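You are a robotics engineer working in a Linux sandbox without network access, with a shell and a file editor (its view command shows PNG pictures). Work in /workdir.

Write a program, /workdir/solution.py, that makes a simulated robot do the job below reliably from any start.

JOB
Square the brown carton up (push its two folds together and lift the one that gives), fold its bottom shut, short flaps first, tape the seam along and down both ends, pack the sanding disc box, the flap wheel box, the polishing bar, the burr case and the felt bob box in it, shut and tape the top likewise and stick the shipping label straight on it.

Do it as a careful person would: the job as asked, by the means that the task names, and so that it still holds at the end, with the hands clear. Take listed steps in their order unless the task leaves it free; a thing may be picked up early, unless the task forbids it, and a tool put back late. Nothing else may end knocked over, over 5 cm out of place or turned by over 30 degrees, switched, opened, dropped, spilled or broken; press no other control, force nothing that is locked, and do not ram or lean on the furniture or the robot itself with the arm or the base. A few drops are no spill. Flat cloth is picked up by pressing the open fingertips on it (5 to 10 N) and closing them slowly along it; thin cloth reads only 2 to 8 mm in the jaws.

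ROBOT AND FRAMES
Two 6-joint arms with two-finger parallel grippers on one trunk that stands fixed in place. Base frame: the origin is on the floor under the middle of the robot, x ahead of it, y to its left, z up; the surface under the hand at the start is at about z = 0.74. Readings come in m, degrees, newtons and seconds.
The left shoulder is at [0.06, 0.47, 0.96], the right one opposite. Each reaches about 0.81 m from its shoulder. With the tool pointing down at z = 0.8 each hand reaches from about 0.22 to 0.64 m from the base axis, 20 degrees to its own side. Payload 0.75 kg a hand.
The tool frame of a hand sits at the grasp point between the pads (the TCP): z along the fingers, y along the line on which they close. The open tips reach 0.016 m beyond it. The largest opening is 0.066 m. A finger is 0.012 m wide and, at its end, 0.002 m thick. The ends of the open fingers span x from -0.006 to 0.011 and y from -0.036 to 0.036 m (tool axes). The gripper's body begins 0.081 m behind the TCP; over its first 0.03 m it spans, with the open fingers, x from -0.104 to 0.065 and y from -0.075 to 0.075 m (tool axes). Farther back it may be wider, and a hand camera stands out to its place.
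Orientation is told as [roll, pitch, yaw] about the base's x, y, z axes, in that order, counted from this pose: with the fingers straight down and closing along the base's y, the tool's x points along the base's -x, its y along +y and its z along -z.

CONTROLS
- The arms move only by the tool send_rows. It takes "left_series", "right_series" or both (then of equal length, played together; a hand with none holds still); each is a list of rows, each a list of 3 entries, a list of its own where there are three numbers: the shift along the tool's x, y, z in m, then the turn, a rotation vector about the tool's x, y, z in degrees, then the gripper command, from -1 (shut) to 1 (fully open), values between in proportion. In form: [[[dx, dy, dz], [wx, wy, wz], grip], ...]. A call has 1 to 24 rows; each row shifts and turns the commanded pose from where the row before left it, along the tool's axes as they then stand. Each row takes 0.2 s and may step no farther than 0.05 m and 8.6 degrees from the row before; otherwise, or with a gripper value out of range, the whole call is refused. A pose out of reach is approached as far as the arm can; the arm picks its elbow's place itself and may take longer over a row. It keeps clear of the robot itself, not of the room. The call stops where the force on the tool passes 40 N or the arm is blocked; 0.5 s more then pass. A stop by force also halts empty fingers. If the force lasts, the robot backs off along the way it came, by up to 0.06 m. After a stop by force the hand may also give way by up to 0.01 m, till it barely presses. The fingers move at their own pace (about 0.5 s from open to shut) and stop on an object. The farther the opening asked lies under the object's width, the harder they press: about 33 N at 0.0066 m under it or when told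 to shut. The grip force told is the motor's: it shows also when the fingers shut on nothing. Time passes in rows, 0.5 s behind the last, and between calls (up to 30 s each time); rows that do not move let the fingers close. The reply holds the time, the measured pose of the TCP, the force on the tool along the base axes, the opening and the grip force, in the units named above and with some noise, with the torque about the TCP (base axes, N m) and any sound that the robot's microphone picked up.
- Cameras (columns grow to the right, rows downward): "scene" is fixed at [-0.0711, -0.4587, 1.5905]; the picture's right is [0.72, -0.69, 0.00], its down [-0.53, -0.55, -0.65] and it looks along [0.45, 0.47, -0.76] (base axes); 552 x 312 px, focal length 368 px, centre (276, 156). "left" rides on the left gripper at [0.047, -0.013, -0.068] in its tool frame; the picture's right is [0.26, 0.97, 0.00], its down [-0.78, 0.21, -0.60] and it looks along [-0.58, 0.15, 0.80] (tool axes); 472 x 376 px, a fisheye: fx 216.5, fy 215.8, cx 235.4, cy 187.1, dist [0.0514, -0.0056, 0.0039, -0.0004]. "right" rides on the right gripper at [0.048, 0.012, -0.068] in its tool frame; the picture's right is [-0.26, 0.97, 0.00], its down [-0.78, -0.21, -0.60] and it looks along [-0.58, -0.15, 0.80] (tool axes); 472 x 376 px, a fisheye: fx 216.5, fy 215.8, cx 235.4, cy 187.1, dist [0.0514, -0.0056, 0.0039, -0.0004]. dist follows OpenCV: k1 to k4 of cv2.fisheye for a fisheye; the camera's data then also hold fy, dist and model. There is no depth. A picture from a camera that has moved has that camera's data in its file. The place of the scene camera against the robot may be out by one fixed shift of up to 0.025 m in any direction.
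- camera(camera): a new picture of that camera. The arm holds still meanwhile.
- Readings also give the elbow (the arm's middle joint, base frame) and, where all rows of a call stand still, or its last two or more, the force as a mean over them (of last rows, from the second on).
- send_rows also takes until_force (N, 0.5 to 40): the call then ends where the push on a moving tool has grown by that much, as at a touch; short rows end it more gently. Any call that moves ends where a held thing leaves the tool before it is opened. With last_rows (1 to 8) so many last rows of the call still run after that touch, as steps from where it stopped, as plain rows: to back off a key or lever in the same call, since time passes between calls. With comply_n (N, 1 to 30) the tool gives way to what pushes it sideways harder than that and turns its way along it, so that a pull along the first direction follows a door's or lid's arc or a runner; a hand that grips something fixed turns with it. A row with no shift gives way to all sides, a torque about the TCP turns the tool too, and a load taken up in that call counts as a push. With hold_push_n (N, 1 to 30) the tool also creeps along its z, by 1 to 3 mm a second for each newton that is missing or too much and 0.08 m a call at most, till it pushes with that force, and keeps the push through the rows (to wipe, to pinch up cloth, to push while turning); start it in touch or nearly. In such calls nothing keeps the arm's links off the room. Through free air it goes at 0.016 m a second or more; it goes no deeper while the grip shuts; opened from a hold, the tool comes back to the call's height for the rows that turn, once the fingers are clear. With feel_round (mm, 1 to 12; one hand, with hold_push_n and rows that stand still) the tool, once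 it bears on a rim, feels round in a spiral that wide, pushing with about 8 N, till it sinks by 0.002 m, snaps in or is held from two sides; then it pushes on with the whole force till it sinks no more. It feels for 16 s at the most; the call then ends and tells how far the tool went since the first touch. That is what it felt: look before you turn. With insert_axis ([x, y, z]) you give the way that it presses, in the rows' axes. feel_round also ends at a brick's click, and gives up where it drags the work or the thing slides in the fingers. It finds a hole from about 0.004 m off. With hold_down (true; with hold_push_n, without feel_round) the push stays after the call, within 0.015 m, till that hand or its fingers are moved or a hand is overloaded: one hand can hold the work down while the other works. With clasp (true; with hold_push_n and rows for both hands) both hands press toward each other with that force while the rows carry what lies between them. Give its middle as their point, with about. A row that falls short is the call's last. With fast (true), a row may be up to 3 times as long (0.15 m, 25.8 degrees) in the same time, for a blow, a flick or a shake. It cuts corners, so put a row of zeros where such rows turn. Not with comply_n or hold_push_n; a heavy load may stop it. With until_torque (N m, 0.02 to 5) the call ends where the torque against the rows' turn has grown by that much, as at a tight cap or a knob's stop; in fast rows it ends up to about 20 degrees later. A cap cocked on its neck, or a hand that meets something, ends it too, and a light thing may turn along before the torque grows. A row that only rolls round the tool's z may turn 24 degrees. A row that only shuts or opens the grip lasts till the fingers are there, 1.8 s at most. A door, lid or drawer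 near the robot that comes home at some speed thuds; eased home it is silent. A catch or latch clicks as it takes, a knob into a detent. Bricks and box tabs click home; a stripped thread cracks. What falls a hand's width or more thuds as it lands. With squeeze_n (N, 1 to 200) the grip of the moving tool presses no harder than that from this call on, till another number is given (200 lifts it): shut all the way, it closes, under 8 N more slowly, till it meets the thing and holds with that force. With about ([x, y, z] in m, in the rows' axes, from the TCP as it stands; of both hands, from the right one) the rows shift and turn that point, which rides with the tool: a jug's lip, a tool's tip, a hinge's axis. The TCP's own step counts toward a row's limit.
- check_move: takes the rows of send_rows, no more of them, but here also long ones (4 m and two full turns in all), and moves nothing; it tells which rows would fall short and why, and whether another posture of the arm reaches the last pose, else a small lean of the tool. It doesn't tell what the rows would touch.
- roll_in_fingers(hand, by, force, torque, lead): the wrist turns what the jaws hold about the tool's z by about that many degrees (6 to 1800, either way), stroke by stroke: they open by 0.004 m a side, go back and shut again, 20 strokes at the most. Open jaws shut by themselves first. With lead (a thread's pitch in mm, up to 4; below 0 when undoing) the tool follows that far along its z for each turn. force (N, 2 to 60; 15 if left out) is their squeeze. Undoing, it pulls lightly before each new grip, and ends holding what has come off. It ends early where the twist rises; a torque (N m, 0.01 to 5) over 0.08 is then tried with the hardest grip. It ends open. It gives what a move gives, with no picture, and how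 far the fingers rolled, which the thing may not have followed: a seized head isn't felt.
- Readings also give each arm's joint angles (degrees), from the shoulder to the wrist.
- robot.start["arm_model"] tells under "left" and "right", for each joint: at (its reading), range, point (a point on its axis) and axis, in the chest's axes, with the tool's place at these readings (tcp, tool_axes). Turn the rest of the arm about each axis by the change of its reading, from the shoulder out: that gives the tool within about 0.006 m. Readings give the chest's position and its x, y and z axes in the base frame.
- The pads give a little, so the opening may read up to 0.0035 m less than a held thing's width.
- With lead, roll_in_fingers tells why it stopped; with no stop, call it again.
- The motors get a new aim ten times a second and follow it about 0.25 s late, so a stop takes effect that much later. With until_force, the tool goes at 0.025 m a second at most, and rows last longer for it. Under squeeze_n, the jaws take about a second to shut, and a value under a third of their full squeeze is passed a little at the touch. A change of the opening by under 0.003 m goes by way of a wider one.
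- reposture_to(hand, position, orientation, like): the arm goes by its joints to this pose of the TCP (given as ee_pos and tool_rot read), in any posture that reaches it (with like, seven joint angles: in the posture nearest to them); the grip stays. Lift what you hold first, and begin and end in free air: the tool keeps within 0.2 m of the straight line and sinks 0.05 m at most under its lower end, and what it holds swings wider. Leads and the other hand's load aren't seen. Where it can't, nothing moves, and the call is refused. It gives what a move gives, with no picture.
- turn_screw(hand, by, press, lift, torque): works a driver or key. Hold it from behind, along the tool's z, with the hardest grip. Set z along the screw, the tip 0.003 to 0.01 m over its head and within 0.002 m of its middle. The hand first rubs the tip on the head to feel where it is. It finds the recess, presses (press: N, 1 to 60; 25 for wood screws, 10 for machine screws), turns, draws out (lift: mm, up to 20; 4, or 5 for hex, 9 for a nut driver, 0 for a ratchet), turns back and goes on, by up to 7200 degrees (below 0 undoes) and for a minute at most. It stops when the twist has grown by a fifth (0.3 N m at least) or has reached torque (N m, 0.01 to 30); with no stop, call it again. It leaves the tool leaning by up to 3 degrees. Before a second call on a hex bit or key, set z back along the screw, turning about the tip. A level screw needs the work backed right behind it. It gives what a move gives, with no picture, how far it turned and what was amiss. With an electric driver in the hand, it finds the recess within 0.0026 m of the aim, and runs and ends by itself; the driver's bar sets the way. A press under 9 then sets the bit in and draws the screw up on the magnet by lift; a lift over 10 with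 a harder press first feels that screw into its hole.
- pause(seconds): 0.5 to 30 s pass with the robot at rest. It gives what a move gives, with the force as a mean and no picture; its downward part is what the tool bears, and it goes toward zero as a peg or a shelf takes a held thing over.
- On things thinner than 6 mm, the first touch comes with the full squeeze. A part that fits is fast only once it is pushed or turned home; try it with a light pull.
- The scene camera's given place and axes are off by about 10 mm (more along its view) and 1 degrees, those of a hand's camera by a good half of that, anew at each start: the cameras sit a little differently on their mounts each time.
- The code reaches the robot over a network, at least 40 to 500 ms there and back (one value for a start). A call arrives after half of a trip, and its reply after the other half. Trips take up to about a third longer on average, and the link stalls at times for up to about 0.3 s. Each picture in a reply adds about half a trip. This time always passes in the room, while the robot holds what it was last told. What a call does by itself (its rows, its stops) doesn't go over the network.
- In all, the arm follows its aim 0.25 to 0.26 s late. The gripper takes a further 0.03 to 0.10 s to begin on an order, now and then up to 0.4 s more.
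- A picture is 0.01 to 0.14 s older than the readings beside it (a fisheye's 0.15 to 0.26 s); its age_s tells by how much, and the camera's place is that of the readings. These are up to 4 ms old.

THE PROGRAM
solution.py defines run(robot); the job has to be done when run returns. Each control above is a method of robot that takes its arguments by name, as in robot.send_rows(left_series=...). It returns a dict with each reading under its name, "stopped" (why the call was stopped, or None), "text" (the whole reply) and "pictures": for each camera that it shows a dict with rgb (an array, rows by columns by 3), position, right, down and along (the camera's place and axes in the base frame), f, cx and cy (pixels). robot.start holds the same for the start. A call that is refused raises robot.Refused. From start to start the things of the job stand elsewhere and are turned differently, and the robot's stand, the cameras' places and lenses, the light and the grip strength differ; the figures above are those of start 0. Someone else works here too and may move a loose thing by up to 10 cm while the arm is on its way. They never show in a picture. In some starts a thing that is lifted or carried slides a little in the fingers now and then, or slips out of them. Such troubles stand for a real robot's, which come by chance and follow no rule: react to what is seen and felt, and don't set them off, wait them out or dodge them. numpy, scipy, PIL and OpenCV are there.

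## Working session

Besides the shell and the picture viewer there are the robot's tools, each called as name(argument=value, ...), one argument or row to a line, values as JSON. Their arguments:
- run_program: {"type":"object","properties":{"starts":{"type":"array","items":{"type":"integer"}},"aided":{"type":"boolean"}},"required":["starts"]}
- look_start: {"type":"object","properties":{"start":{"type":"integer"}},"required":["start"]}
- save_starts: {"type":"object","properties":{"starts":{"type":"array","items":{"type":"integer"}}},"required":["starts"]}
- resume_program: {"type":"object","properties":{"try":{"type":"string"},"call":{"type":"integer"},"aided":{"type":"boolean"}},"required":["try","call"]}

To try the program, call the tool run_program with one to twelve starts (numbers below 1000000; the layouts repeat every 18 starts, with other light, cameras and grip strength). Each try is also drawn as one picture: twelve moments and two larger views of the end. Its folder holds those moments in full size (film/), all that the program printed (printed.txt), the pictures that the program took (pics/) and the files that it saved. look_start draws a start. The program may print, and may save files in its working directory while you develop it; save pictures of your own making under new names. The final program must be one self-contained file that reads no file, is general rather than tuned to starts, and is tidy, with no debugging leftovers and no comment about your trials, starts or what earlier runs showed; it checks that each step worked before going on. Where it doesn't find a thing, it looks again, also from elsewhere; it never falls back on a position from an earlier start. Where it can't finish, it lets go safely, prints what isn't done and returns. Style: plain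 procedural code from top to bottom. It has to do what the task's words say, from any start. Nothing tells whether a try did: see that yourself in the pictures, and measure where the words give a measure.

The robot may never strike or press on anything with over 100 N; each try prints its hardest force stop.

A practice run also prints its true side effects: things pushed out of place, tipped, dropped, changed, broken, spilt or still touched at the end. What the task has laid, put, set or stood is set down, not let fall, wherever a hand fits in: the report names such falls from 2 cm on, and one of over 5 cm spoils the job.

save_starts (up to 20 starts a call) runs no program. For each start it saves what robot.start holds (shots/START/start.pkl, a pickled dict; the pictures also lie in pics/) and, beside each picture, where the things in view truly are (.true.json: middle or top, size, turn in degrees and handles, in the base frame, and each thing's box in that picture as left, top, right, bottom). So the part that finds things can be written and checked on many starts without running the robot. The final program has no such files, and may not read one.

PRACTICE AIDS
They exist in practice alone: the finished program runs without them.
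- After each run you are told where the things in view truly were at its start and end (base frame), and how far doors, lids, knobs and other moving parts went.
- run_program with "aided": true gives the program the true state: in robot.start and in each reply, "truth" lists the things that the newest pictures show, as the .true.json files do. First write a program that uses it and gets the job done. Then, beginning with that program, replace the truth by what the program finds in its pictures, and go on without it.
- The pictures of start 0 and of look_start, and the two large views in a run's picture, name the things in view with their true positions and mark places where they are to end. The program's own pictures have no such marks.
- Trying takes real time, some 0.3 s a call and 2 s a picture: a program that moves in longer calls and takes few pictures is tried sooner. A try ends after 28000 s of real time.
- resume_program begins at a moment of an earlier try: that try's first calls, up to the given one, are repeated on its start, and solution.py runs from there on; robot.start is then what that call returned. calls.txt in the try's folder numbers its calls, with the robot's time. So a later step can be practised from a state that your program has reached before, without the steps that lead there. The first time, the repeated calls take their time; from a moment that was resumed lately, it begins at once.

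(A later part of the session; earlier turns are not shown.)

run_program(
  starts=[60,61,62,63,64,65,66,67,68,69,70,71],
  aided=true,
)

```text
start 60: the program ran to its end; ended at 1720 s after 481 calls; force stops 0; side effects: none; picture: runs/061_start60/film.png
truly, at the start (base frame, m): sanding disc box middle [0.372, 0.536, 0.759], turned 117.0 degrees; brown carton inside top [0.315, 0.148, 0.818], turned -101.0 degrees; flap wheel box middle [0.264, 0.333, 0.758], turned 93.0 degrees; polishing bar middle [0.363, 0.385, 0.753], turned -43.0 degrees; burr case middle [0.304, -0.396, 0.751], turned -89.0 degrees; felt bob box middle [0.442, -0.333, 0.757], turned 76.0 degrees; shipping label middle [0.579, 0.294, 0.815], turned -91.0 degrees; brown carton back wall middle [0.328, -0.008, 0.751], turned to 178.0 degrees (shut 90.0, open 0.0); brown carton left bottom flap middle [0.282, 0.19, 0.748], turned to 0.0 degrees (shut 90.0, open 0.0); brown carton back top flap middle [0.413, -0.024, 0.751], turned to 0.0 degrees (shut 90.0, open 0.0); brown carton left wall middle [0.363, 0.174, 0.748], turned to 2.0 degrees (shut 90.0, open 0.0); brown carton back bottom flap middle [0.244, 0.009, 0.751], turned to 0.0 degrees (shut 90.0, open 0.0); brown carton front bottom flap middle [0.272, 0.156, 0.742], turned to 0.0 degrees (shut 90.0, open 0.0); brown carton left top flap middle [0.444, 0.159, 0.748], turned to 0.0 degrees (shut 90.0, open 0.0); brown carton front top flap middle [0.441, 0.124, 0.742], turned to 0.0 degrees (shut 90.0, open 0.0); red tape gun middle [0.51, -0.216, 0.769], turned 3.0 degrees
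truly, at the end (base frame, m): brown carton middle [0.443, 0.026, 0.79], turned -33.0 degrees; shipping label middle [0.42, -0.005, 0.84], turned -123.0 degrees; red tape gun middle [0.508, -0.216, 0.769], turned 1.0 degrees; brown carton back wall middle [0.36, -0.103, 0.79], turned to 90.1 degrees (shut 90.0, open 0.0); label feeder middle [0.617, 0.294, 0.777], turned -91.0 degrees; brown carton back top flap middle [0.38, -0.071, 0.838], turned to 90.1 degrees (shut 90.0, open 0.0); brown carton right top flap middle [0.463, -0.079, 0.834], turned to 90.0 degrees (shut 90.0, open 0.0); brown carton right wall middle [0.495, -0.1, 0.79], turned to 89.9 degrees (shut 90.0, open 0.0)
truly, parts that move: brown carton back wall turns from 90 (shut) to 0 (open) degrees: 178 at the start, 45 to 178 on the way, 90.1 at the end; brown carton left bottom flap turns from 90 (shut) to 0 (open) degrees: 0 at the start, 0 to 133.8 on the way, 89.7 at the end; brown carton back top flap turns from 90 (shut) to 0 (open) degrees: 0 at the start, -79.1 to 90.3 on the way, 90.1 at the end; brown carton left wall turns from 90 (shut) to 0 (open) degrees: 2 at the start, 2 to 135 on the way, 89.9 at the end; brown carton back bottom flap turns from 90 (shut) to 0 (open) degrees: 0 at the start, 0 to 90.4 on the way, 90 at the end; brown carton front bottom flap turns from 90 (shut) to 0 (open) degrees: 0 at the start, 0 to 90.4 on the way, 90 at the end; brown carton left top flap turns from 90 (shut) to 0 (open) degrees: 0 at the start, 0 to 131.1 on the way, 90 at the end; brown carton front top flap turns from 90 (shut) to 0 (open) degrees: 0 at the start, -77.6 to 90.3 on the way, 90.3 at the end
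ok

start 61: the program ran to its end; ended at 1617 s after 482 calls; force stops 1, the hardest at 42 N; side effects: none; picture: runs/061_start61/film.png
truly, at the start (base frame, m): brown carton middle [0.311, 0.074, 0.742], turned -88.0 degrees; sanding disc box middle [0.383, 0.287, 0.759], turned -108.0 degrees; brown carton inside top [0.269, 0.073, 0.818], turned -88.0 degrees; flap wheel box middle [0.373, 0.423, 0.758], turned -6.0 degrees; polishing bar middle [0.586, 0.164, 0.753], turned -114.0 degrees; burr case middle [0.39, -0.424, 0.751], turned -167.0 degrees; felt bob box middle [0.339, -0.502, 0.757], turned 167.0 degrees; shipping label middle [0.547, 0.316, 0.815], turned -59.0 degrees; brown carton back wall middle [0.316, -0.075, 0.751], turned to 178.0 degrees (shut 90.0, open 0.0); brown carton back top flap middle [0.403, -0.072, 0.751], turned to 0.0 degrees (shut 90.0, open 0.0); brown carton back bottom flap middle [0.23, -0.078, 0.751], turned to 0.0 degrees (shut 90.0, open 0.0); brown carton front top flap middle [0.398, 0.077, 0.742], turned to 0.0 degrees (shut 90.0, open 0.0); label feeder middle [0.579, 0.335, 0.777], turned -59.0 degrees; brown carton left wall middle [0.31, 0.109, 0.748], turned to 2.0 degrees (shut 90.0, open 0.0); brown carton left top flap middle [0.392, 0.112, 0.748], turned to 0.0 degrees (shut 90.0, open 0.0); brown carton front bottom flap middle [0.225, 0.071, 0.742], turned to 0.0 degrees (shut 90.0, open 0.0)
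truly, at the end (base frame, m): brown carton middle [0.441, 0.003, 0.79], turned -35.0 degrees; shipping label middle [0.419, -0.028, 0.84], turned -126.0 degrees; red tape gun middle [0.475, -0.246, 0.769], turned -4.0 degrees; label feeder middle [0.579, 0.335, 0.777], turned -59.0 degrees; brown carton back wall middle [0.354, -0.124, 0.79], turned to 90.1 degrees (shut 90.0, open 0.0); brown carton back top flap middle [0.376, -0.092, 0.838], turned to 90.1 degrees (shut 90.0, open 0.0); brown carton right wall middle [0.489, -0.124, 0.79], turned to 89.9 degrees (shut 90.0, open 0.0); brown carton back bottom flap middle [0.376, -0.092, 0.742], turned to 90.0 degrees (shut 90.0, open 0.0)
truly, parts that move: brown carton back wall turns from 90 (shut) to 0 (open) degrees: 178 at the start, 45 to 178 on the way, 90.1 at the end; brown carton back top flap turns from 90 (shut) to 0 (open) degrees: 0 at the start, -77.7 to 90.3 on the way, 90.1 at the end; brown carton back bottom flap turns from 90 (shut) to 0 (open) degrees: 0 at the start, 0 to 90.3 on the way, 90 at the end; brown carton front top flap turns from 90 (shut) to 0 (open) degrees: 0 at the start, -81.2 to 90.3 on the way, 90.3 at the end; brown carton left wall turns from 90 (shut) to 0 (open) degrees: 2 at the start, 2 to 135.1 on the way, 89.9 at the end; brown carton left top flap turns from 90 (shut) to 0 (open) degrees: 0 at the start, 0 to 131.1 on the way, 90 at the end; brown carton front bottom flap turns from 90 (shut) to 0 (open) degrees: 0 at the start, 0 to 90.4 on the way, 90 at the end; brown carton left bottom flap turns from 90 (shut) to 0 (open) degrees: 0 at the start, 0 to 133.4 on the way, 89.7 at the end
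ok

start 62: the program ran to its end; ended at 1700 s after 510 calls; force stops 0; side effects: none; picture: runs/061_start62/film.png
truly, at the start (base frame, m): brown carton middle [0.469, 0.065, 0.742], turned -90.0 degrees; sanding disc box middle [0.416, 0.315, 0.759], turned 57.0 degrees; brown carton inside top [0.427, 0.065, 0.818], turned -90.0 degrees; flap wheel box middle [0.44, 0.504, 0.758], turned 57.0 degrees; polishing bar middle [0.536, 0.335, 0.753], turned 146.0 degrees; burr case middle [0.433, -0.42, 0.751], turned 3.0 degrees; felt bob box middle [0.591, -0.436, 0.757], turned 32.0 degrees; shipping label middle [0.654, 0.287, 0.815], turned -124.0 degrees; brown carton back bottom flap middle [0.382, -0.085, 0.751], turned to 0.0 degrees (shut 90.0, open 0.0); brown carton back wall middle [0.468, -0.085, 0.751], turned to 178.0 degrees (shut 90.0, open 0.0); brown carton right wall middle [0.468, -0.12, 0.744], turned to 2.0 degrees (shut 90.0, open 0.0); brown carton front bottom flap middle [0.382, 0.065, 0.742], turned to 0.0 degrees (shut 90.0, open 0.0); brown carton left bottom flap middle [0.386, 0.1, 0.748], turned to 0.0 degrees (shut 90.0, open 0.0); brown carton back top flap middle [0.555, -0.085, 0.751], turned to 0.0 degrees (shut 90.0, open 0.0); brown carton left wall middle [0.469, 0.1, 0.748], turned to 2.0 degrees (shut 90.0, open 0.0); brown carton front top flap middle [0.555, 0.065, 0.742], turned to 0.0 degrees (shut 90.0, open 0.0)
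truly, at the end (base frame, m): brown carton middle [0.454, -0.012, 0.79], turned -36.0 degrees; shipping label middle [0.432, -0.043, 0.84], turned -126.0 degrees; brown carton back wall middle [0.365, -0.137, 0.79], turned to 89.9 degrees (shut 90.0, open 0.0); brown carton back top flap middle [0.387, -0.106, 0.838], turned to 90.0 degrees (shut 90.0, open 0.0); brown carton right top flap middle [0.469, -0.117, 0.834], turned to 90.0 degrees (shut 90.0, open 0.0); brown carton right wall middle [0.5, -0.139, 0.79], turned to 90.1 degrees (shut 90.0, open 0.0); red tape gun middle [0.601, -0.281, 0.769], turned 6.0 degrees; brown carton back bottom flap middle [0.387, -0.106, 0.742], turned to 90.0 degrees (shut 90.0, open 0.0)
truly, parts that move: brown carton back bottom flap turns from 90 (shut) to 0 (open) degrees: 0 at the start, 0 to 90.3 on the way, 90 at the end; brown carton back wall turns from 90 (shut) to 0 (open) degrees: 178 at the start, 45 to 178 on the way, 89.9 at the end; brown carton right wall turns from 90 (shut) to 0 (open) degrees: 2 at the start, 2 to 135 on the way, 90.1 at the end; brown carton front bottom flap turns from 90 (shut) to 0 (open) degrees: 0 at the start, 0 to 90.3 on the way, 90 at the end; brown carton left bottom flap turns from 90 (shut) to 0 (open) degrees: 0 at the start, 0 to 133.9 on the way, 89.7 at the end; brown carton back top flap turns from 90 (shut) to 0 (open) degrees: 0 at the start, -77.1 to 90.3 on the way, 90 at the end; brown carton left wall turns from 90 (shut) to 0 (open) degrees: 2 at the start, 2 to 135 on the way, 90.1 at the end; brown carton front top flap turns from 90 (shut) to 0 (open) degrees: 0 at the start, -76.8 to 90.3 on the way, 90.3 at the end
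ok

start 63: the program ran to its end; ended at 1844 s after 508 calls; force stops 0; side effects: none; picture: runs/061_start63/film.png
truly, at the start (base frame, m): brown carton middle [0.44, 0.162, 0.742], turned -117.0 degrees; sanding disc box middle [0.353, 0.426, 0.759], turned -76.0 degrees; brown carton inside top [0.403, 0.181, 0.818], turned -117.0 degrees; flap wheel box middle [0.295, 0.521, 0.758], turned -171.0 degrees; polishing bar middle [0.406, 0.56, 0.753], turned 131.0 degrees; burr case middle [0.323, -0.317, 0.751], turned -84.0 degrees; felt bob box middle [0.427, -0.337, 0.757], turned -28.0 degrees; shipping label middle [0.52, 0.491, 0.815], turned -77.0 degrees; brown carton back bottom flap middle [0.295, 0.067, 0.751], turned to 0.0 degrees (shut 90.0, open 0.0); brown carton back wall middle [0.372, 0.028, 0.751], turned to 178.0 degrees (shut 90.0, open 0.0); brown carton back top flap middle [0.449, -0.011, 0.751], turned to 0.0 degrees (shut 90.0, open 0.0); brown carton front bottom flap middle [0.363, 0.201, 0.742], turned to 0.0 degrees (shut 90.0, open 0.0); brown carton left bottom flap middle [0.382, 0.23, 0.748], turned to 0.0 degrees (shut 90.0, open 0.0); brown carton left wall middle [0.456, 0.193, 0.748], turned to 2.0 degrees (shut 90.0, open 0.0); brown carton front top flap middle [0.517, 0.123, 0.742], turned to 0.0 degrees (shut 90.0, open 0.0); red tape gun middle [0.456, -0.154, 0.769], turned 8.0 degrees
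truly, at the end (base frame, m): brown carton inside top [0.359, 0.007, 0.748], turned -27.0 degrees; shipping label middle [0.379, 0.04, 0.84], turned -118.0 degrees; label feeder middle [0.557, 0.5, 0.777], turned -77.0 degrees; depth sleeve middle [0.465, -0.77, 0.797], turned -90.0 degrees; red tape gun middle [0.456, -0.159, 0.769], turned 4.0 degrees; wooden block middle [0.38, -0.805, 0.749], turned -95.0 degrees; brown carton back wall middle [0.324, -0.062, 0.79], turned to 90.0 degrees (shut 90.0, open 0.0); brown carton front top flap middle [0.376, 0.041, 0.838], turned to 90.3 degrees (shut 90.0, open 0.0)
truly, parts that move: brown carton back bottom flap turns from 90 (shut) to 0 (open) degrees: 0 at the start, 0 to 90.4 on the way, 90 at the end; brown carton back wall turns from 90 (shut) to 0 (open) degrees: 178 at the start, 45 to 178 on the way, 90 at the end; brown carton back top flap turns from 90 (shut) to 0 (open) degrees: 0 at the start, -77.5 to 90.3 on the way, 90.1 at the end; brown carton front bottom flap turns from 90 (shut) to 0 (open) degrees: 0 at the start, 0 to 90.4 on the way, 90 at the end; brown carton left bottom flap turns from 90 (shut) to 0 (open) degrees: 0 at the start, 0 to 133.9 on the way, 89.7 at the end; brown carton left wall turns from 90 (shut) to 0 (open) degrees: 2 at the start, 2 to 135 on the way, 90 at the end; brown carton front top flap turns from 90 (shut) to 0 (open) degrees: 0 at the start, -77.1 to 90.3 on the way, 90.3 at the end; brown carton left top flap turns from 90 (shut) to 0 (open) degrees: 0 at the start, 0 to 131.1 on the way, 90 at the end
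ok

start 64: the program ran to its end; ended at 1541 s after 479 calls; force stops 0; side effects: none; picture: runs/061_start64/film.png
truly, at the start (base frame, m): brown carton middle [0.345, 0.1, 0.742], turned -90.0 degrees; sanding disc box middle [0.363, 0.309, 0.759], turned 42.0 degrees; brown carton inside top [0.303, 0.1, 0.818], turned -90.0 degrees; flap wheel box middle [0.246, 0.445, 0.758], turned -136.0 degrees; polishing bar middle [0.561, 0.139, 0.753], turned -170.0 degrees; burr case middle [0.283, -0.48, 0.751], turned 35.0 degrees; felt bob box middle [0.391, -0.41, 0.757], turned -14.0 degrees; shipping label middle [0.473, 0.345, 0.815], turned -90.0 degrees; label feeder middle [0.511, 0.345, 0.777], turned -90.0 degrees; brown carton back wall middle [0.345, -0.05, 0.751], turned to 178.0 degrees (shut 90.0, open 0.0); brown carton back top flap middle [0.431, -0.05, 0.751], turned to 0.0 degrees (shut 90.0, open 0.0); brown carton back bottom flap middle [0.259, -0.05, 0.751], turned to 0.0 degrees (shut 90.0, open 0.0); brown carton left top flap middle [0.427, 0.135, 0.748], turned to 0.0 degrees (shut 90.0, open 0.0); brown carton left wall middle [0.345, 0.135, 0.748], turned to 2.0 degrees (shut 90.0, open 0.0); red tape gun middle [0.363, -0.265, 0.769], turned 0.0 degrees; brown carton front top flap middle [0.431, 0.1, 0.742], turned to 0.0 degrees (shut 90.0, open 0.0)
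truly, at the end (base frame, m): brown carton middle [0.468, 0.003, 0.79], turned -37.0 degrees; shipping label middle [0.445, -0.029, 0.84], turned -128.0 degrees; red tape gun middle [0.364, -0.266, 0.769], turned -2.0 degrees; label feeder middle [0.511, 0.345, 0.777], turned -90.0 degrees; brown carton back wall middle [0.378, -0.122, 0.79], turned to 91.3 degrees (shut 90.0, open 0.0); brown carton back top flap middle [0.401, -0.092, 0.838], turned to 90.1 degrees (shut 90.0, open 0.0); brown carton right wall middle [0.513, -0.127, 0.79], turned to 88.7 degrees (shut 90.0, open 0.0); brown carton back bottom flap middle [0.401, -0.092, 0.742], turned to 90.0 degrees (shut 90.0, open 0.0)
truly, parts that move: brown carton back wall turns from 90 (shut) to 0 (open) degrees: 178 at the start, 45 to 178 on the way, 91.3 at the end; brown carton back top flap turns from 90 (shut) to 0 (open) degrees: 0 at the start, -76.9 to 90.3 on the way, 90.1 at the end; brown carton back bottom flap turns from 90 (shut) to 0 (open) degrees: 0 at the start, 0 to 90.4 on the way, 90 at the end; brown carton left top flap turns from 90 (shut) to 0 (open) degrees: 0 at the start, 0 to 131.1 on the way, 90 at the end; brown carton left wall turns from 90 (shut) to 0 (open) degrees: 2 at the start, 2 to 135 on the way, 88.7 at the end; brown carton front top flap turns from 90 (shut) to 0 (open) degrees: 0 at the start, -82.7 to 90.3 on the way, 90.3 at the end; brown carton left bottom flap turns from 90 (shut) to 0 (open) degrees: 0 at the start, 0 to 133.4 on the way, 89.7 at the end; brown carton front bottom flap turns from 90 (shut) to 0 (open) degrees: 0 at the start, 0 to 90.5 on the way, 90 at the end
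ok

start 65: the program ran to its end; ended at 1614 s after 485 calls; force stops 0; side effects: none; picture: runs/061_start65/film.png
truly, at the start (base frame, m): brown carton middle [0.395, 0.1, 0.742], turned -90.0 degrees; sanding disc box middle [0.395, 0.35, 0.759], turned 22.0 degrees; brown carton inside top [0.353, 0.1, 0.818], turned -90.0 degrees; flap wheel box middle [0.293, 0.277, 0.758], turned 104.0 degrees; polishing bar middle [0.311, 0.498, 0.753], turned 170.0 degrees; burr case middle [0.326, -0.464, 0.751], turned -60.0 degrees; felt bob box middle [0.416, -0.443, 0.757], turned -136.0 degrees; shipping label middle [0.523, 0.345, 0.815], turned -90.0 degrees; brown carton back bottom flap middle [0.309, -0.05, 0.751], turned to 0.0 degrees (shut 90.0, open 0.0); brown carton back wall middle [0.395, -0.05, 0.751], turned to 178.0 degrees (shut 90.0, open 0.0); brown carton front bottom flap middle [0.309, 0.1, 0.742], turned to 0.0 degrees (shut 90.0, open 0.0); brown carton back top flap middle [0.481, -0.05, 0.751], turned to 0.0 degrees (shut 90.0, open 0.0); brown carton left bottom flap middle [0.313, 0.135, 0.748], turned to 0.0 degrees (shut 90.0, open 0.0); brown carton left wall middle [0.395, 0.135, 0.748], turned to 2.0 degrees (shut 90.0, open 0.0); red tape gun middle [0.413, -0.265, 0.769], turned 0.0 degrees; label feeder middle [0.561, 0.345, 0.777], turned -90.0 degrees
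truly, at the end (base frame, m): brown carton middle [0.457, -0.001, 0.79], turned -37.0 degrees; brown carton inside top [0.411, -0.063, 0.748], turned -37.0 degrees; shipping label middle [0.433, -0.031, 0.84], turned -127.0 degrees; red tape gun middle [0.42, -0.268, 0.769], turned -2.0 degrees; label feeder middle [0.561, 0.345, 0.777], turned -90.0 degrees; brown carton back wall middle [0.366, -0.125, 0.79], turned to 90.3 degrees (shut 90.0, open 0.0); brown carton back top flap middle [0.389, -0.094, 0.838], turned to 90.1 degrees (shut 90.0, open 0.0); brown carton right top flap middle [0.471, -0.107, 0.834], turned to 90.0 degrees (shut 90.0, open 0.0); brown carton right wall middle [0.501, -0.13, 0.79], turned to 89.7 degrees (shut 90.0, open 0.0); brown carton back bottom flap middle [0.389, -0.094, 0.742], turned to 90.0 degrees (shut 90.0, open 0.0)
truly, parts that move: brown carton back bottom flap turns from 90 (shut) to 0 (open) degrees: 0 at the start, 0 to 90.3 on the way, 90 at the end; brown carton back wall turns from 90 (shut) to 0 (open) degrees: 178 at the start, 45 to 178 on the way, 90.3 at the end; brown carton front bottom flap turns from 90 (shut) to 0 (open) degrees: 0 at the start, 0 to 90.3 on the way, 90 at the end; brown carton back top flap turns from 90 (shut) to 0 (open) degrees: 0 at the start, -76.6 to 90.3 on the way, 90.1 at the end; brown carton left bottom flap turns from 90 (shut) to 0 (open) degrees: 0 at the start, 0 to 134 on the way, 89.7 at the end; brown carton left wall turns from 90 (shut) to 0 (open) degrees: 2 at the start, 2 to 135 on the way, 89.7 at the end; brown carton left top flap turns from 90 (shut) to 0 (open) degrees: 0 at the start, 0 to 131.1 on the way, 90 at the end; brown carton front top flap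 turns from 90 (shut) to 0 (open) degrees: 0 at the start, -79 to 90.3 on the way, 90.3 at the end
ok

start 66: the program ran to its end; ended at 1744 s after 508 calls; force stops 0; side effects: none; picture: runs/061_start66/film.png
truly, at the start (base frame, m): sanding disc box middle [0.264, 0.371, 0.759], turned -70.0 degrees; brown carton inside top [0.365, 0.171, 0.818], turned -55.0 degrees; flap wheel box middle [0.327, 0.499, 0.758], turned 169.0 degrees; polishing bar middle [0.468, 0.369, 0.753], turned 161.0 degrees; burr case middle [0.441, -0.332, 0.751], turned 153.0 degrees; felt bob box middle [0.444, -0.452, 0.757], turned 104.0 degrees; shipping label middle [0.601, 0.327, 0.815], turned -80.0 degrees; brown carton back bottom flap middle [0.415, 0.023, 0.751], turned to 0.0 degrees (shut 90.0, open 0.0); brown carton front bottom flap middle [0.329, 0.146, 0.742], turned to 0.0 degrees (shut 90.0, open 0.0); brown carton right bottom flap middle [0.438, -0.003, 0.744], turned to -0.0 degrees (shut 90.0, open 0.0); brown carton left bottom flap middle [0.311, 0.177, 0.748], turned to 0.0 degrees (shut 90.0, open 0.0); brown carton back wall middle [0.486, 0.073, 0.751], turned to 178.0 degrees (shut 90.0, open 0.0); brown carton left wall middle [0.379, 0.224, 0.748], turned to 2.0 degrees (shut 90.0, open 0.0); brown carton left top flap middle [0.446, 0.272, 0.748], turned to 0.0 degrees (shut 90.0, open 0.0); brown carton front top flap middle [0.47, 0.245, 0.742], turned to 0.0 degrees (shut 90.0, open 0.0); red tape gun middle [0.504, -0.167, 0.769], turned 4.0 degrees
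truly, at the end (base frame, m): brown carton middle [0.405, 0.067, 0.79], turned -28.0 degrees; brown carton inside top [0.369, -0.001, 0.748], turned -28.0 degrees; shipping label middle [0.383, 0.032, 0.84], turned -119.0 degrees; label feeder middle [0.639, 0.333, 0.777], turned -80.0 degrees; red tape gun middle [0.509, -0.172, 0.769], turned 1.0 degrees; brown carton back wall middle [0.333, -0.069, 0.79], turned to 90.3 degrees (shut 90.0, open 0.0); brown carton back top flap middle [0.351, -0.035, 0.838], turned to 90.1 degrees (shut 90.0, open 0.0)
truly, parts that move: brown carton back bottom flap turns from 90 (shut) to 0 (open) degrees: 0 at the start, 0 to 90.3 on the way, 90 at the end; brown carton front bottom flap turns from 90 (shut) to 0 (open) degrees: 0 at the start, 0 to 90.3 on the way, 90 at the end; brown carton right bottom flap turns from 90 (shut) to 0 (open) degrees: -0 at the start, -0 to 133.5 on the way, 89.7 at the end; brown carton left bottom flap turns from 90 (shut) to 0 (open) degrees: 0 at the start, 0 to 132.9 on the way, 89.7 at the end; brown carton back wall turns from 90 (shut) to 0 (open) degrees: 178 at the start, 45 to 178 on the way, 90.3 at the end; brown carton left wall turns from 90 (shut) to 0 (open) degrees: 2 at the start, 2 to 135 on the way, 89.7 at the end; brown carton left top flap turns from 90 (shut) to 0 (open) degrees: 0 at the start, 0 to 131.1 on the way, 90 at the end; brown carton front top flap turns from 90 (shut) to 0 (open) degrees: 0 at the start, -78.5 to 90.3 on the way, 90.3 at the end
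ok

start 67: the program ran to its end; ended at 1830 s after 530 calls; force stops 0; side effects: none; picture: runs/061_start67/film.png
truly, at the start (base frame, m): sanding disc box middle [0.244, 0.519, 0.759], turned 133.0 degrees; brown carton inside top [0.303, 0.15, 0.818], turned -90.0 degrees; flap wheel box middle [0.354, 0.532, 0.758], turned -36.0 degrees; polishing bar middle [0.556, 0.234, 0.753], turned 130.0 degrees; burr case middle [0.271, -0.387, 0.751], turned 114.0 degrees; felt bob box middle [0.384, -0.366, 0.757], turned -19.0 degrees; shipping label middle [0.473, 0.395, 0.815], turned -90.0 degrees; brown carton back bottom flap middle [0.259, 0.0, 0.751], turned to 0.0 degrees (shut 90.0, open 0.0); brown carton back wall middle [0.345, 0.0, 0.751], turned to 178.0 degrees (shut 90.0, open 0.0); brown carton left bottom flap middle [0.263, 0.185, 0.748], turned to 0.0 degrees (shut 90.0, open 0.0); brown carton left wall middle [0.345, 0.185, 0.748], turned to 2.0 degrees (shut 90.0, open 0.0); label feeder middle [0.511, 0.395, 0.777], turned -90.0 degrees; brown carton back top flap middle [0.431, 0.0, 0.751], turned to 0.0 degrees (shut 90.0, open 0.0); brown carton left top flap middle [0.428, 0.185, 0.748], turned to 0.0 degrees (shut 90.0, open 0.0); brown carton front bottom flap middle [0.259, 0.15, 0.742], turned to 0.0 degrees (shut 90.0, open 0.0); red tape gun middle [0.363, -0.215, 0.769], turned 0.0 degrees
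truly, at the end (base frame, m): brown carton middle [0.463, 0.029, 0.79], turned -28.0 degrees; brown carton inside top [0.427, -0.039, 0.748], turned -28.0 degrees; shipping label middle [0.446, -0.005, 0.84], turned -118.0 degrees; label feeder middle [0.511, 0.395, 0.777], turned -90.0 degrees; red tape gun middle [0.365, -0.216, 0.769], turned -3.0 degrees; brown carton back wall middle [0.391, -0.107, 0.79], turned to 90.1 degrees (shut 90.0, open 0.0); brown carton back top flap middle [0.409, -0.074, 0.838], turned to 90.1 degrees (shut 90.0, open 0.0); depth sleeve middle [0.415, -0.82, 0.797], turned -90.0 degrees
truly, parts that move: brown carton back bottom flap turns from 90 (shut) to 0 (open) degrees: 0 at the start, 0 to 90.3 on the way, 90 at the end; brown carton back wall turns from 90 (shut) to 0 (open) degrees: 178 at the start, 45 to 178 on the way, 90.1 at the end; brown carton left bottom flap turns from 90 (shut) to 0 (open) degrees: 0 at the start, 0 to 133.6 on the way, 89.7 at the end; brown carton left wall turns from 90 (shut) to 0 (open) degrees: 2 at the start, 2 to 135 on the way, 89.9 at the end; brown carton back top flap turns from 90 (shut) to 0 (open) degrees: 0 at the start, -75.9 to 90.3 on the way, 90.1 at the end; brown carton left top flap turns from 90 (shut) to 0 (open) degrees: 0 at the start, 0 to 131.1 on the way, 90 at the end; brown carton front bottom flap turns from 90 (shut) to 0 (open) degrees: 0 at the start, 0 to 90.3 on the way, 90 at the end; brown carton front top flap turns from 90 (shut) to 0 (open) degrees: 0 at the start, -80.8 to 90.3 on the way, 90.3 at the end
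ok

start 68: the program ran to its end; ended at 1758 s after 509 calls; force stops 0; side effects: none; picture: runs/061_start68/film.png
truly, at the start (base frame, m): brown carton middle [0.345, 0.1, 0.742], turned -90.0 degrees; sanding disc box middle [0.409, 0.462, 0.759], turned -44.0 degrees; brown carton inside top [0.303, 0.1, 0.818], turned -90.0 degrees; flap wheel box middle [0.303, 0.465, 0.758], turned -175.0 degrees; polishing bar middle [0.288, 0.364, 0.753], turned -20.0 degrees; burr case middle [0.417, -0.425, 0.751], turned 176.0 degrees; felt bob box middle [0.298, -0.477, 0.757], turned -67.0 degrees; shipping label middle [0.473, 0.345, 0.815], turned -90.0 degrees; label feeder middle [0.511, 0.345, 0.777], turned -90.0 degrees; brown carton back bottom flap middle [0.259, -0.05, 0.751], turned to 0.0 degrees (shut 90.0, open 0.0); brown carton back wall middle [0.345, -0.05, 0.751], turned to 178.0 degrees (shut 90.0, open 0.0); brown carton left top flap middle [0.427, 0.135, 0.748], turned to 0.0 degrees (shut 90.0, open 0.0); brown carton back top flap middle [0.431, -0.05, 0.751], turned to 0.0 degrees (shut 90.0, open 0.0); brown carton left wall middle [0.345, 0.135, 0.748], turned to 2.0 degrees (shut 90.0, open 0.0); brown carton front bottom flap middle [0.259, 0.1, 0.742], turned to 0.0 degrees (shut 90.0, open 0.0); brown carton left bottom flap middle [0.263, 0.135, 0.748], turned to 0.0 degrees (shut 90.0, open 0.0)
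truly, at the end (base frame, m): brown carton middle [0.459, 0.004, 0.79], turned -35.0 degrees; shipping label middle [0.435, -0.029, 0.84], turned -126.0 degrees; red tape gun middle [0.363, -0.266, 0.769], turned -1.0 degrees; label feeder middle [0.511, 0.345, 0.777], turned -90.0 degrees; brown carton back wall middle [0.371, -0.122, 0.79], turned to 89.9 degrees (shut 90.0, open 0.0); brown carton back top flap middle [0.393, -0.09, 0.838], turned to 90.1 degrees (shut 90.0, open 0.0); brown carton right wall middle [0.507, -0.123, 0.79], turned to 90.1 degrees (shut 90.0, open 0.0); brown carton back bottom flap middle [0.393, -0.09, 0.742], turned to 90.0 degrees (shut 90.0, open 0.0)
truly, parts that move: brown carton back bottom flap turns from 90 (shut) to 0 (open) degrees: 0 at the start, 0 to 90.3 on the way, 90 at the end; brown carton back wall turns from 90 (shut) to 0 (open) degrees: 178 at the start, 45 to 178 on the way, 89.9 at the end; brown carton left top flap turns from 90 (shut) to 0 (open) degrees: 0 at the start, 0 to 131.1 on the way, 90 at the end; brown carton back top flap turns from 90 (shut) to 0 (open) degrees: 0 at the start, -78.4 to 90.3 on the way, 90.1 at the end; brown carton left wall turns from 90 (shut) to 0 (open) degrees: 2 at the start, 2 to 135.1 on the way, 90.1 at the end; brown carton front bottom flap turns from 90 (shut) to 0 (open) degrees: 0 at the start, 0 to 90.3 on the way, 90 at the end; brown carton left bottom flap turns from 90 (shut) to 0 (open) degrees: 0 at the start, 0 to 133.6 on the way, 89.7 at the end; brown carton front top flap turns from 90 (shut) to 0 (open) degrees: 0 at the start, -77.6 to 90.3 on the way, 90.3 at the end
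ok

start 69: the program ran to its end; ended at 1654 s after 506 calls; force stops 0; side effects: none; picture: runs/061_start69/film.png
truly, at the start (base frame, m): brown carton middle [0.378, 0.161, 0.742], turned -117.0 degrees; sanding disc box middle [0.357, 0.542, 0.759], turned -1.0 degrees; brown carton inside top [0.34, 0.18, 0.818], turned -117.0 degrees; flap wheel box middle [0.432, 0.366, 0.758], turned -82.0 degrees; polishing bar middle [0.295, 0.376, 0.753], turned 18.0 degrees; burr case middle [0.284, -0.327, 0.751], turned -142.0 degrees; felt bob box middle [0.439, -0.346, 0.757], turned -140.0 degrees; shipping label middle [0.545, 0.382, 0.815], turned -100.0 degrees; brown carton back wall middle [0.31, 0.027, 0.751], turned to 178.0 degrees (shut 90.0, open 0.0); label feeder middle [0.583, 0.376, 0.777], turned -100.0 degrees; brown carton back bottom flap middle [0.233, 0.066, 0.751], turned to 0.0 degrees (shut 90.0, open 0.0); brown carton back top flap middle [0.387, -0.011, 0.751], turned to 0.0 degrees (shut 90.0, open 0.0); brown carton left bottom flap middle [0.32, 0.23, 0.748], turned to 0.0 degrees (shut 90.0, open 0.0); brown carton left wall middle [0.393, 0.193, 0.748], turned to 2.0 degrees (shut 90.0, open 0.0); brown carton front bottom flap middle [0.3, 0.2, 0.742], turned to 0.0 degrees (shut 90.0, open 0.0); brown carton left top flap middle [0.467, 0.156, 0.748], turned to 0.0 degrees (shut 90.0, open 0.0)
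truly, at the end (base frame, m): brown carton middle [0.426, 0.052, 0.79], turned -29.0 degrees; shipping label middle [0.405, 0.017, 0.84], turned -120.0 degrees; red tape gun middle [0.358, -0.199, 0.769], turned -2.0 degrees; label feeder middle [0.583, 0.376, 0.777], turned -100.0 degrees; brown carton back wall middle [0.35, -0.082, 0.79], turned to 89.7 degrees (shut 90.0, open 0.0); brown carton back top flap middle [0.369, -0.049, 0.838], turned to 90.1 degrees (shut 90.0, open 0.0); depth sleeve middle [0.415, -0.82, 0.797], turned -90.0 degrees; brown carton right top flap middle [0.453, -0.051, 0.834], turned to 90.0 degrees (shut 90.0, open 0.0)
truly, parts that move: brown carton back wall turns from 90 (shut) to 0 (open) degrees: 178 at the start, 45 to 178 on the way, 89.7 at the end; brown carton back bottom flap turns from 90 (shut) to 0 (open) degrees: 0 at the start, 0 to 90.4 on the way, 90 at the end; brown carton back top flap turns from 90 (shut) to 0 (open) degrees: 0 at the start, -75.1 to 90.3 on the way, 90.1 at the end; brown carton left bottom flap turns from 90 (shut) to 0 (open) degrees: 0 at the start, 0 to 133.5 on the way, 89.7 at the end; brown carton left wall turns from 90 (shut) to 0 (open) degrees: 2 at the start, 2 to 135 on the way, 90.3 at the end; brown carton front bottom flap turns from 90 (shut) to 0 (open) degrees: 0 at the start, 0 to 90.4 on the way, 90 at the end; brown carton left top flap turns from 90 (shut) to 0 (open) degrees: 0 at the start, 0 to 131.1 on the way, 90 at the end; brown carton front top flap turns from 90 (shut) to 0 (open) degrees: 0 at the start, -77.9 to 90.3 on the way, 90.3 at the end
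ok

start 70: the program ran to its end; ended at 1735 s after 487 calls; force stops 0; side effects: none; picture: runs/061_start70/film.png
truly, at the start (base frame, m): sanding disc box middle [0.26, 0.32, 0.759], turned 106.0 degrees; brown carton inside top [0.345, 0.1, 0.818], turned -76.0 degrees; flap wheel box middle [0.262, 0.44, 0.758], turned 68.0 degrees; polishing bar middle [0.364, 0.487, 0.753], turned -63.0 degrees; burr case middle [0.24, -0.41, 0.751], turned -150.0 degrees; felt bob box middle [0.44, -0.403, 0.757], turned -22.0 degrees; shipping label middle [0.388, 0.333, 0.815], turned -94.0 degrees; brown carton back bottom flap middle [0.339, -0.056, 0.751], turned to 0.0 degrees (shut 90.0, open 0.0); brown carton back wall middle [0.422, -0.035, 0.751], turned to 178.0 degrees (shut 90.0, open 0.0); label feeder middle [0.426, 0.33, 0.777], turned -94.0 degrees; red tape gun middle [0.383, -0.23, 0.769], turned -5.0 degrees; brown carton back top flap middle [0.506, -0.014, 0.751], turned to 0.0 degrees (shut 90.0, open 0.0); brown carton front bottom flap middle [0.302, 0.089, 0.742], turned to 0.0 degrees (shut 90.0, open 0.0); brown carton left bottom flap middle [0.297, 0.124, 0.748], turned to 0.0 degrees (shut 90.0, open 0.0); brown carton left wall middle [0.377, 0.144, 0.748], turned to 2.0 degrees (shut 90.0, open 0.0); brown carton front top flap middle [0.469, 0.131, 0.742], turned to 0.0 degrees (shut 90.0, open 0.0)
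truly, at the end (base frame, m): brown carton middle [0.468, 0.011, 0.79], turned -35.0 degrees; shipping label middle [0.447, -0.019, 0.84], turned -126.0 degrees; label feeder middle [0.426, 0.33, 0.777], turned -94.0 degrees; red tape gun middle [0.389, -0.233, 0.769], turned -6.0 degrees; brown carton back wall middle [0.379, -0.115, 0.79], turned to 90.0 degrees (shut 90.0, open 0.0); brown carton back top flap middle [0.401, -0.084, 0.838], turned to 90.1 degrees (shut 90.0, open 0.0)
truly, parts that move: brown carton back bottom flap turns from 90 (shut) to 0 (open) degrees: 0 at the start, 0 to 90.4 on the way, 90 at the end; brown carton back wall turns from 90 (shut) to 0 (open) degrees: 178 at the start, 45 to 178 on the way, 90 at the end; brown carton back top flap turns from 90 (shut) to 0 (open) degrees: 0 at the start, -76.9 to 90.3 on the way, 90.1 at the end; brown carton front bottom flap turns from 90 (shut) to 0 (open) degrees: 0 at the start, 0 to 90.4 on the way, 90 at the end; brown carton left bottom flap turns from 90 (shut) to 0 (open) degrees: 0 at the start, 0 to 133.6 on the way, 89.7 at the end; brown carton left wall turns from 90 (shut) to 0 (open) degrees: 2 at the start, 2 to 135 on the way, 90 at the end; brown carton front top flap turns from 90 (shut) to 0 (open) degrees: 0 at the start, -79.6 to 90.3 on the way, 90.3 at the end; brown carton left top flap turns from 90 (shut) to 0 (open) degrees: 0 at the start, 0 to 131.1 on the way, 90 at the end
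ok

start 71: the program ran to its end; ended at 1614 s after 482 calls; force stops 0; side effects: none; picture: runs/061_start71/film.png
truly, at the start (base frame, m): sanding disc box middle [0.358, 0.492, 0.759], turned -22.0 degrees; brown carton inside top [0.366, 0.016, 0.819], turned -120.0 degrees; flap wheel box middle [0.304, 0.261, 0.758], turned -178.0 degrees; polishing bar middle [0.438, 0.361, 0.753], turned -140.0 degrees; burr case middle [0.399, -0.452, 0.751], turned 97.0 degrees; felt bob box middle [0.504, -0.432, 0.757], turned 75.0 degrees; shipping label middle [0.548, 0.3, 0.815], turned -76.0 degrees; brown carton back wall middle [0.329, -0.135, 0.751], turned to 178.0 degrees (shut 90.0, open 0.0); brown carton back bottom flap middle [0.254, -0.092, 0.751], turned to 0.0 degrees (shut 90.0, open 0.0); brown carton back top flap middle [0.404, -0.177, 0.751], turned to 0.1 degrees (shut 90.0, open 0.0); brown carton front bottom flap middle [0.328, 0.038, 0.742], turned to 0.0 degrees (shut 90.0, open 0.0); brown carton left wall middle [0.42, 0.026, 0.749], turned to 2.0 degrees (shut 90.0, open 0.0); brown carton front top flap middle [0.478, -0.047, 0.742], turned to 0.0 degrees (shut 90.0, open 0.0); brown carton left bottom flap middle [0.348, 0.067, 0.749], turned to 0.0 degrees (shut 90.0, open 0.0); brown carton left top flap middle [0.492, -0.015, 0.749], turned to 0.0 degrees (shut 90.0, open 0.0); red tape gun middle [0.512, -0.254, 0.769], turned -9.0 degrees
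truly, at the end (base frame, m): brown carton middle [0.447, 0.006, 0.79], turned -35.0 degrees; brown carton inside top [0.403, -0.056, 0.748], turned -35.0 degrees; shipping label middle [0.422, -0.025, 0.84], turned -126.0 degrees; red tape gun middle [0.512, -0.261, 0.769], turned -12.0 degrees; label feeder middle [0.585, 0.31, 0.777], turned -76.0 degrees; brown carton back wall middle [0.358, -0.119, 0.79], turned to 90.0 degrees (shut 90.0, open 0.0); brown carton back top flap middle [0.38, -0.088, 0.838], turned to 90.1 degrees (shut 90.0, open 0.0); brown carton right wall middle [0.494, -0.121, 0.79], turned to 90.0 degrees (shut 90.0, open 0.0)
truly, parts that move: brown carton back wall turns from 90 (shut) to 0 (open) degrees: 178 at the start, 45 to 178 on the way, 90 at the end; brown carton back bottom flap turns from 90 (shut) to 0 (open) degrees: 0 at the start, 0 to 90.4 on the way, 90 at the end; brown carton back top flap turns from 90 (shut) to 0 (open) degrees: 0.1 at the start, -76.1 to 90.3 on the way, 90.1 at the end; brown carton front bottom flap turns from 90 (shut) to 0 (open) degrees: 0 at the start, 0 to 90.4 on the way, 90 at the end; brown carton left wall turns from 90 (shut) to 0 (open) degrees: 2 at the start, 2 to 135 on the way, 90 at the end; brown carton front top flap turns from 90 (shut) to 0 (open) degrees: 0 at the start, -82.6 to 90.3 on the way, 90.3 at the end; brown carton left bottom flap turns from 90 (shut) to 0 (open) degrees: 0 at the start, 0 to 133.9 on the way, 89.7 at the end; brown carton left top flap turns from 90 (shut) to 0 (open) degrees: 0 at the start, 0 to 131.1 on the way, 90 at the end
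ok
```

```bash
cd /workdir; grep -e STOP -e TROUBLE -e "TAPED F" runs/061_start*/out.txt | sed 's/runs.061_start//; s/.out.txt//; s/; the commanded.*//' | cut -c1-190
```

```text
61:88 t225 STOP stopped in row 10 (right hand): the force on the tool passed its limit at 42 N (the readings are from after the stop)
61:88 t227 TROUBLE an arm was stopped on its way ['open_carton', 'work', 'carry_out', 'perform', 'play']
65:262 t917 STOP stopped in row 10 (left hand): the held thing left the tool
65:262 t920 TROUBLE an arm was stopped on its way ['pack_item', 'carry_out', 'go_to_start', 'travel', 'play']
67:467 t1612  TAPED False
68:432 t1501 TROUBLE the tape gun does not sit in the hand as it should ['work_until', 'lay_tape', 'insist', 'ready_gun', 'see_gun_hold']
```

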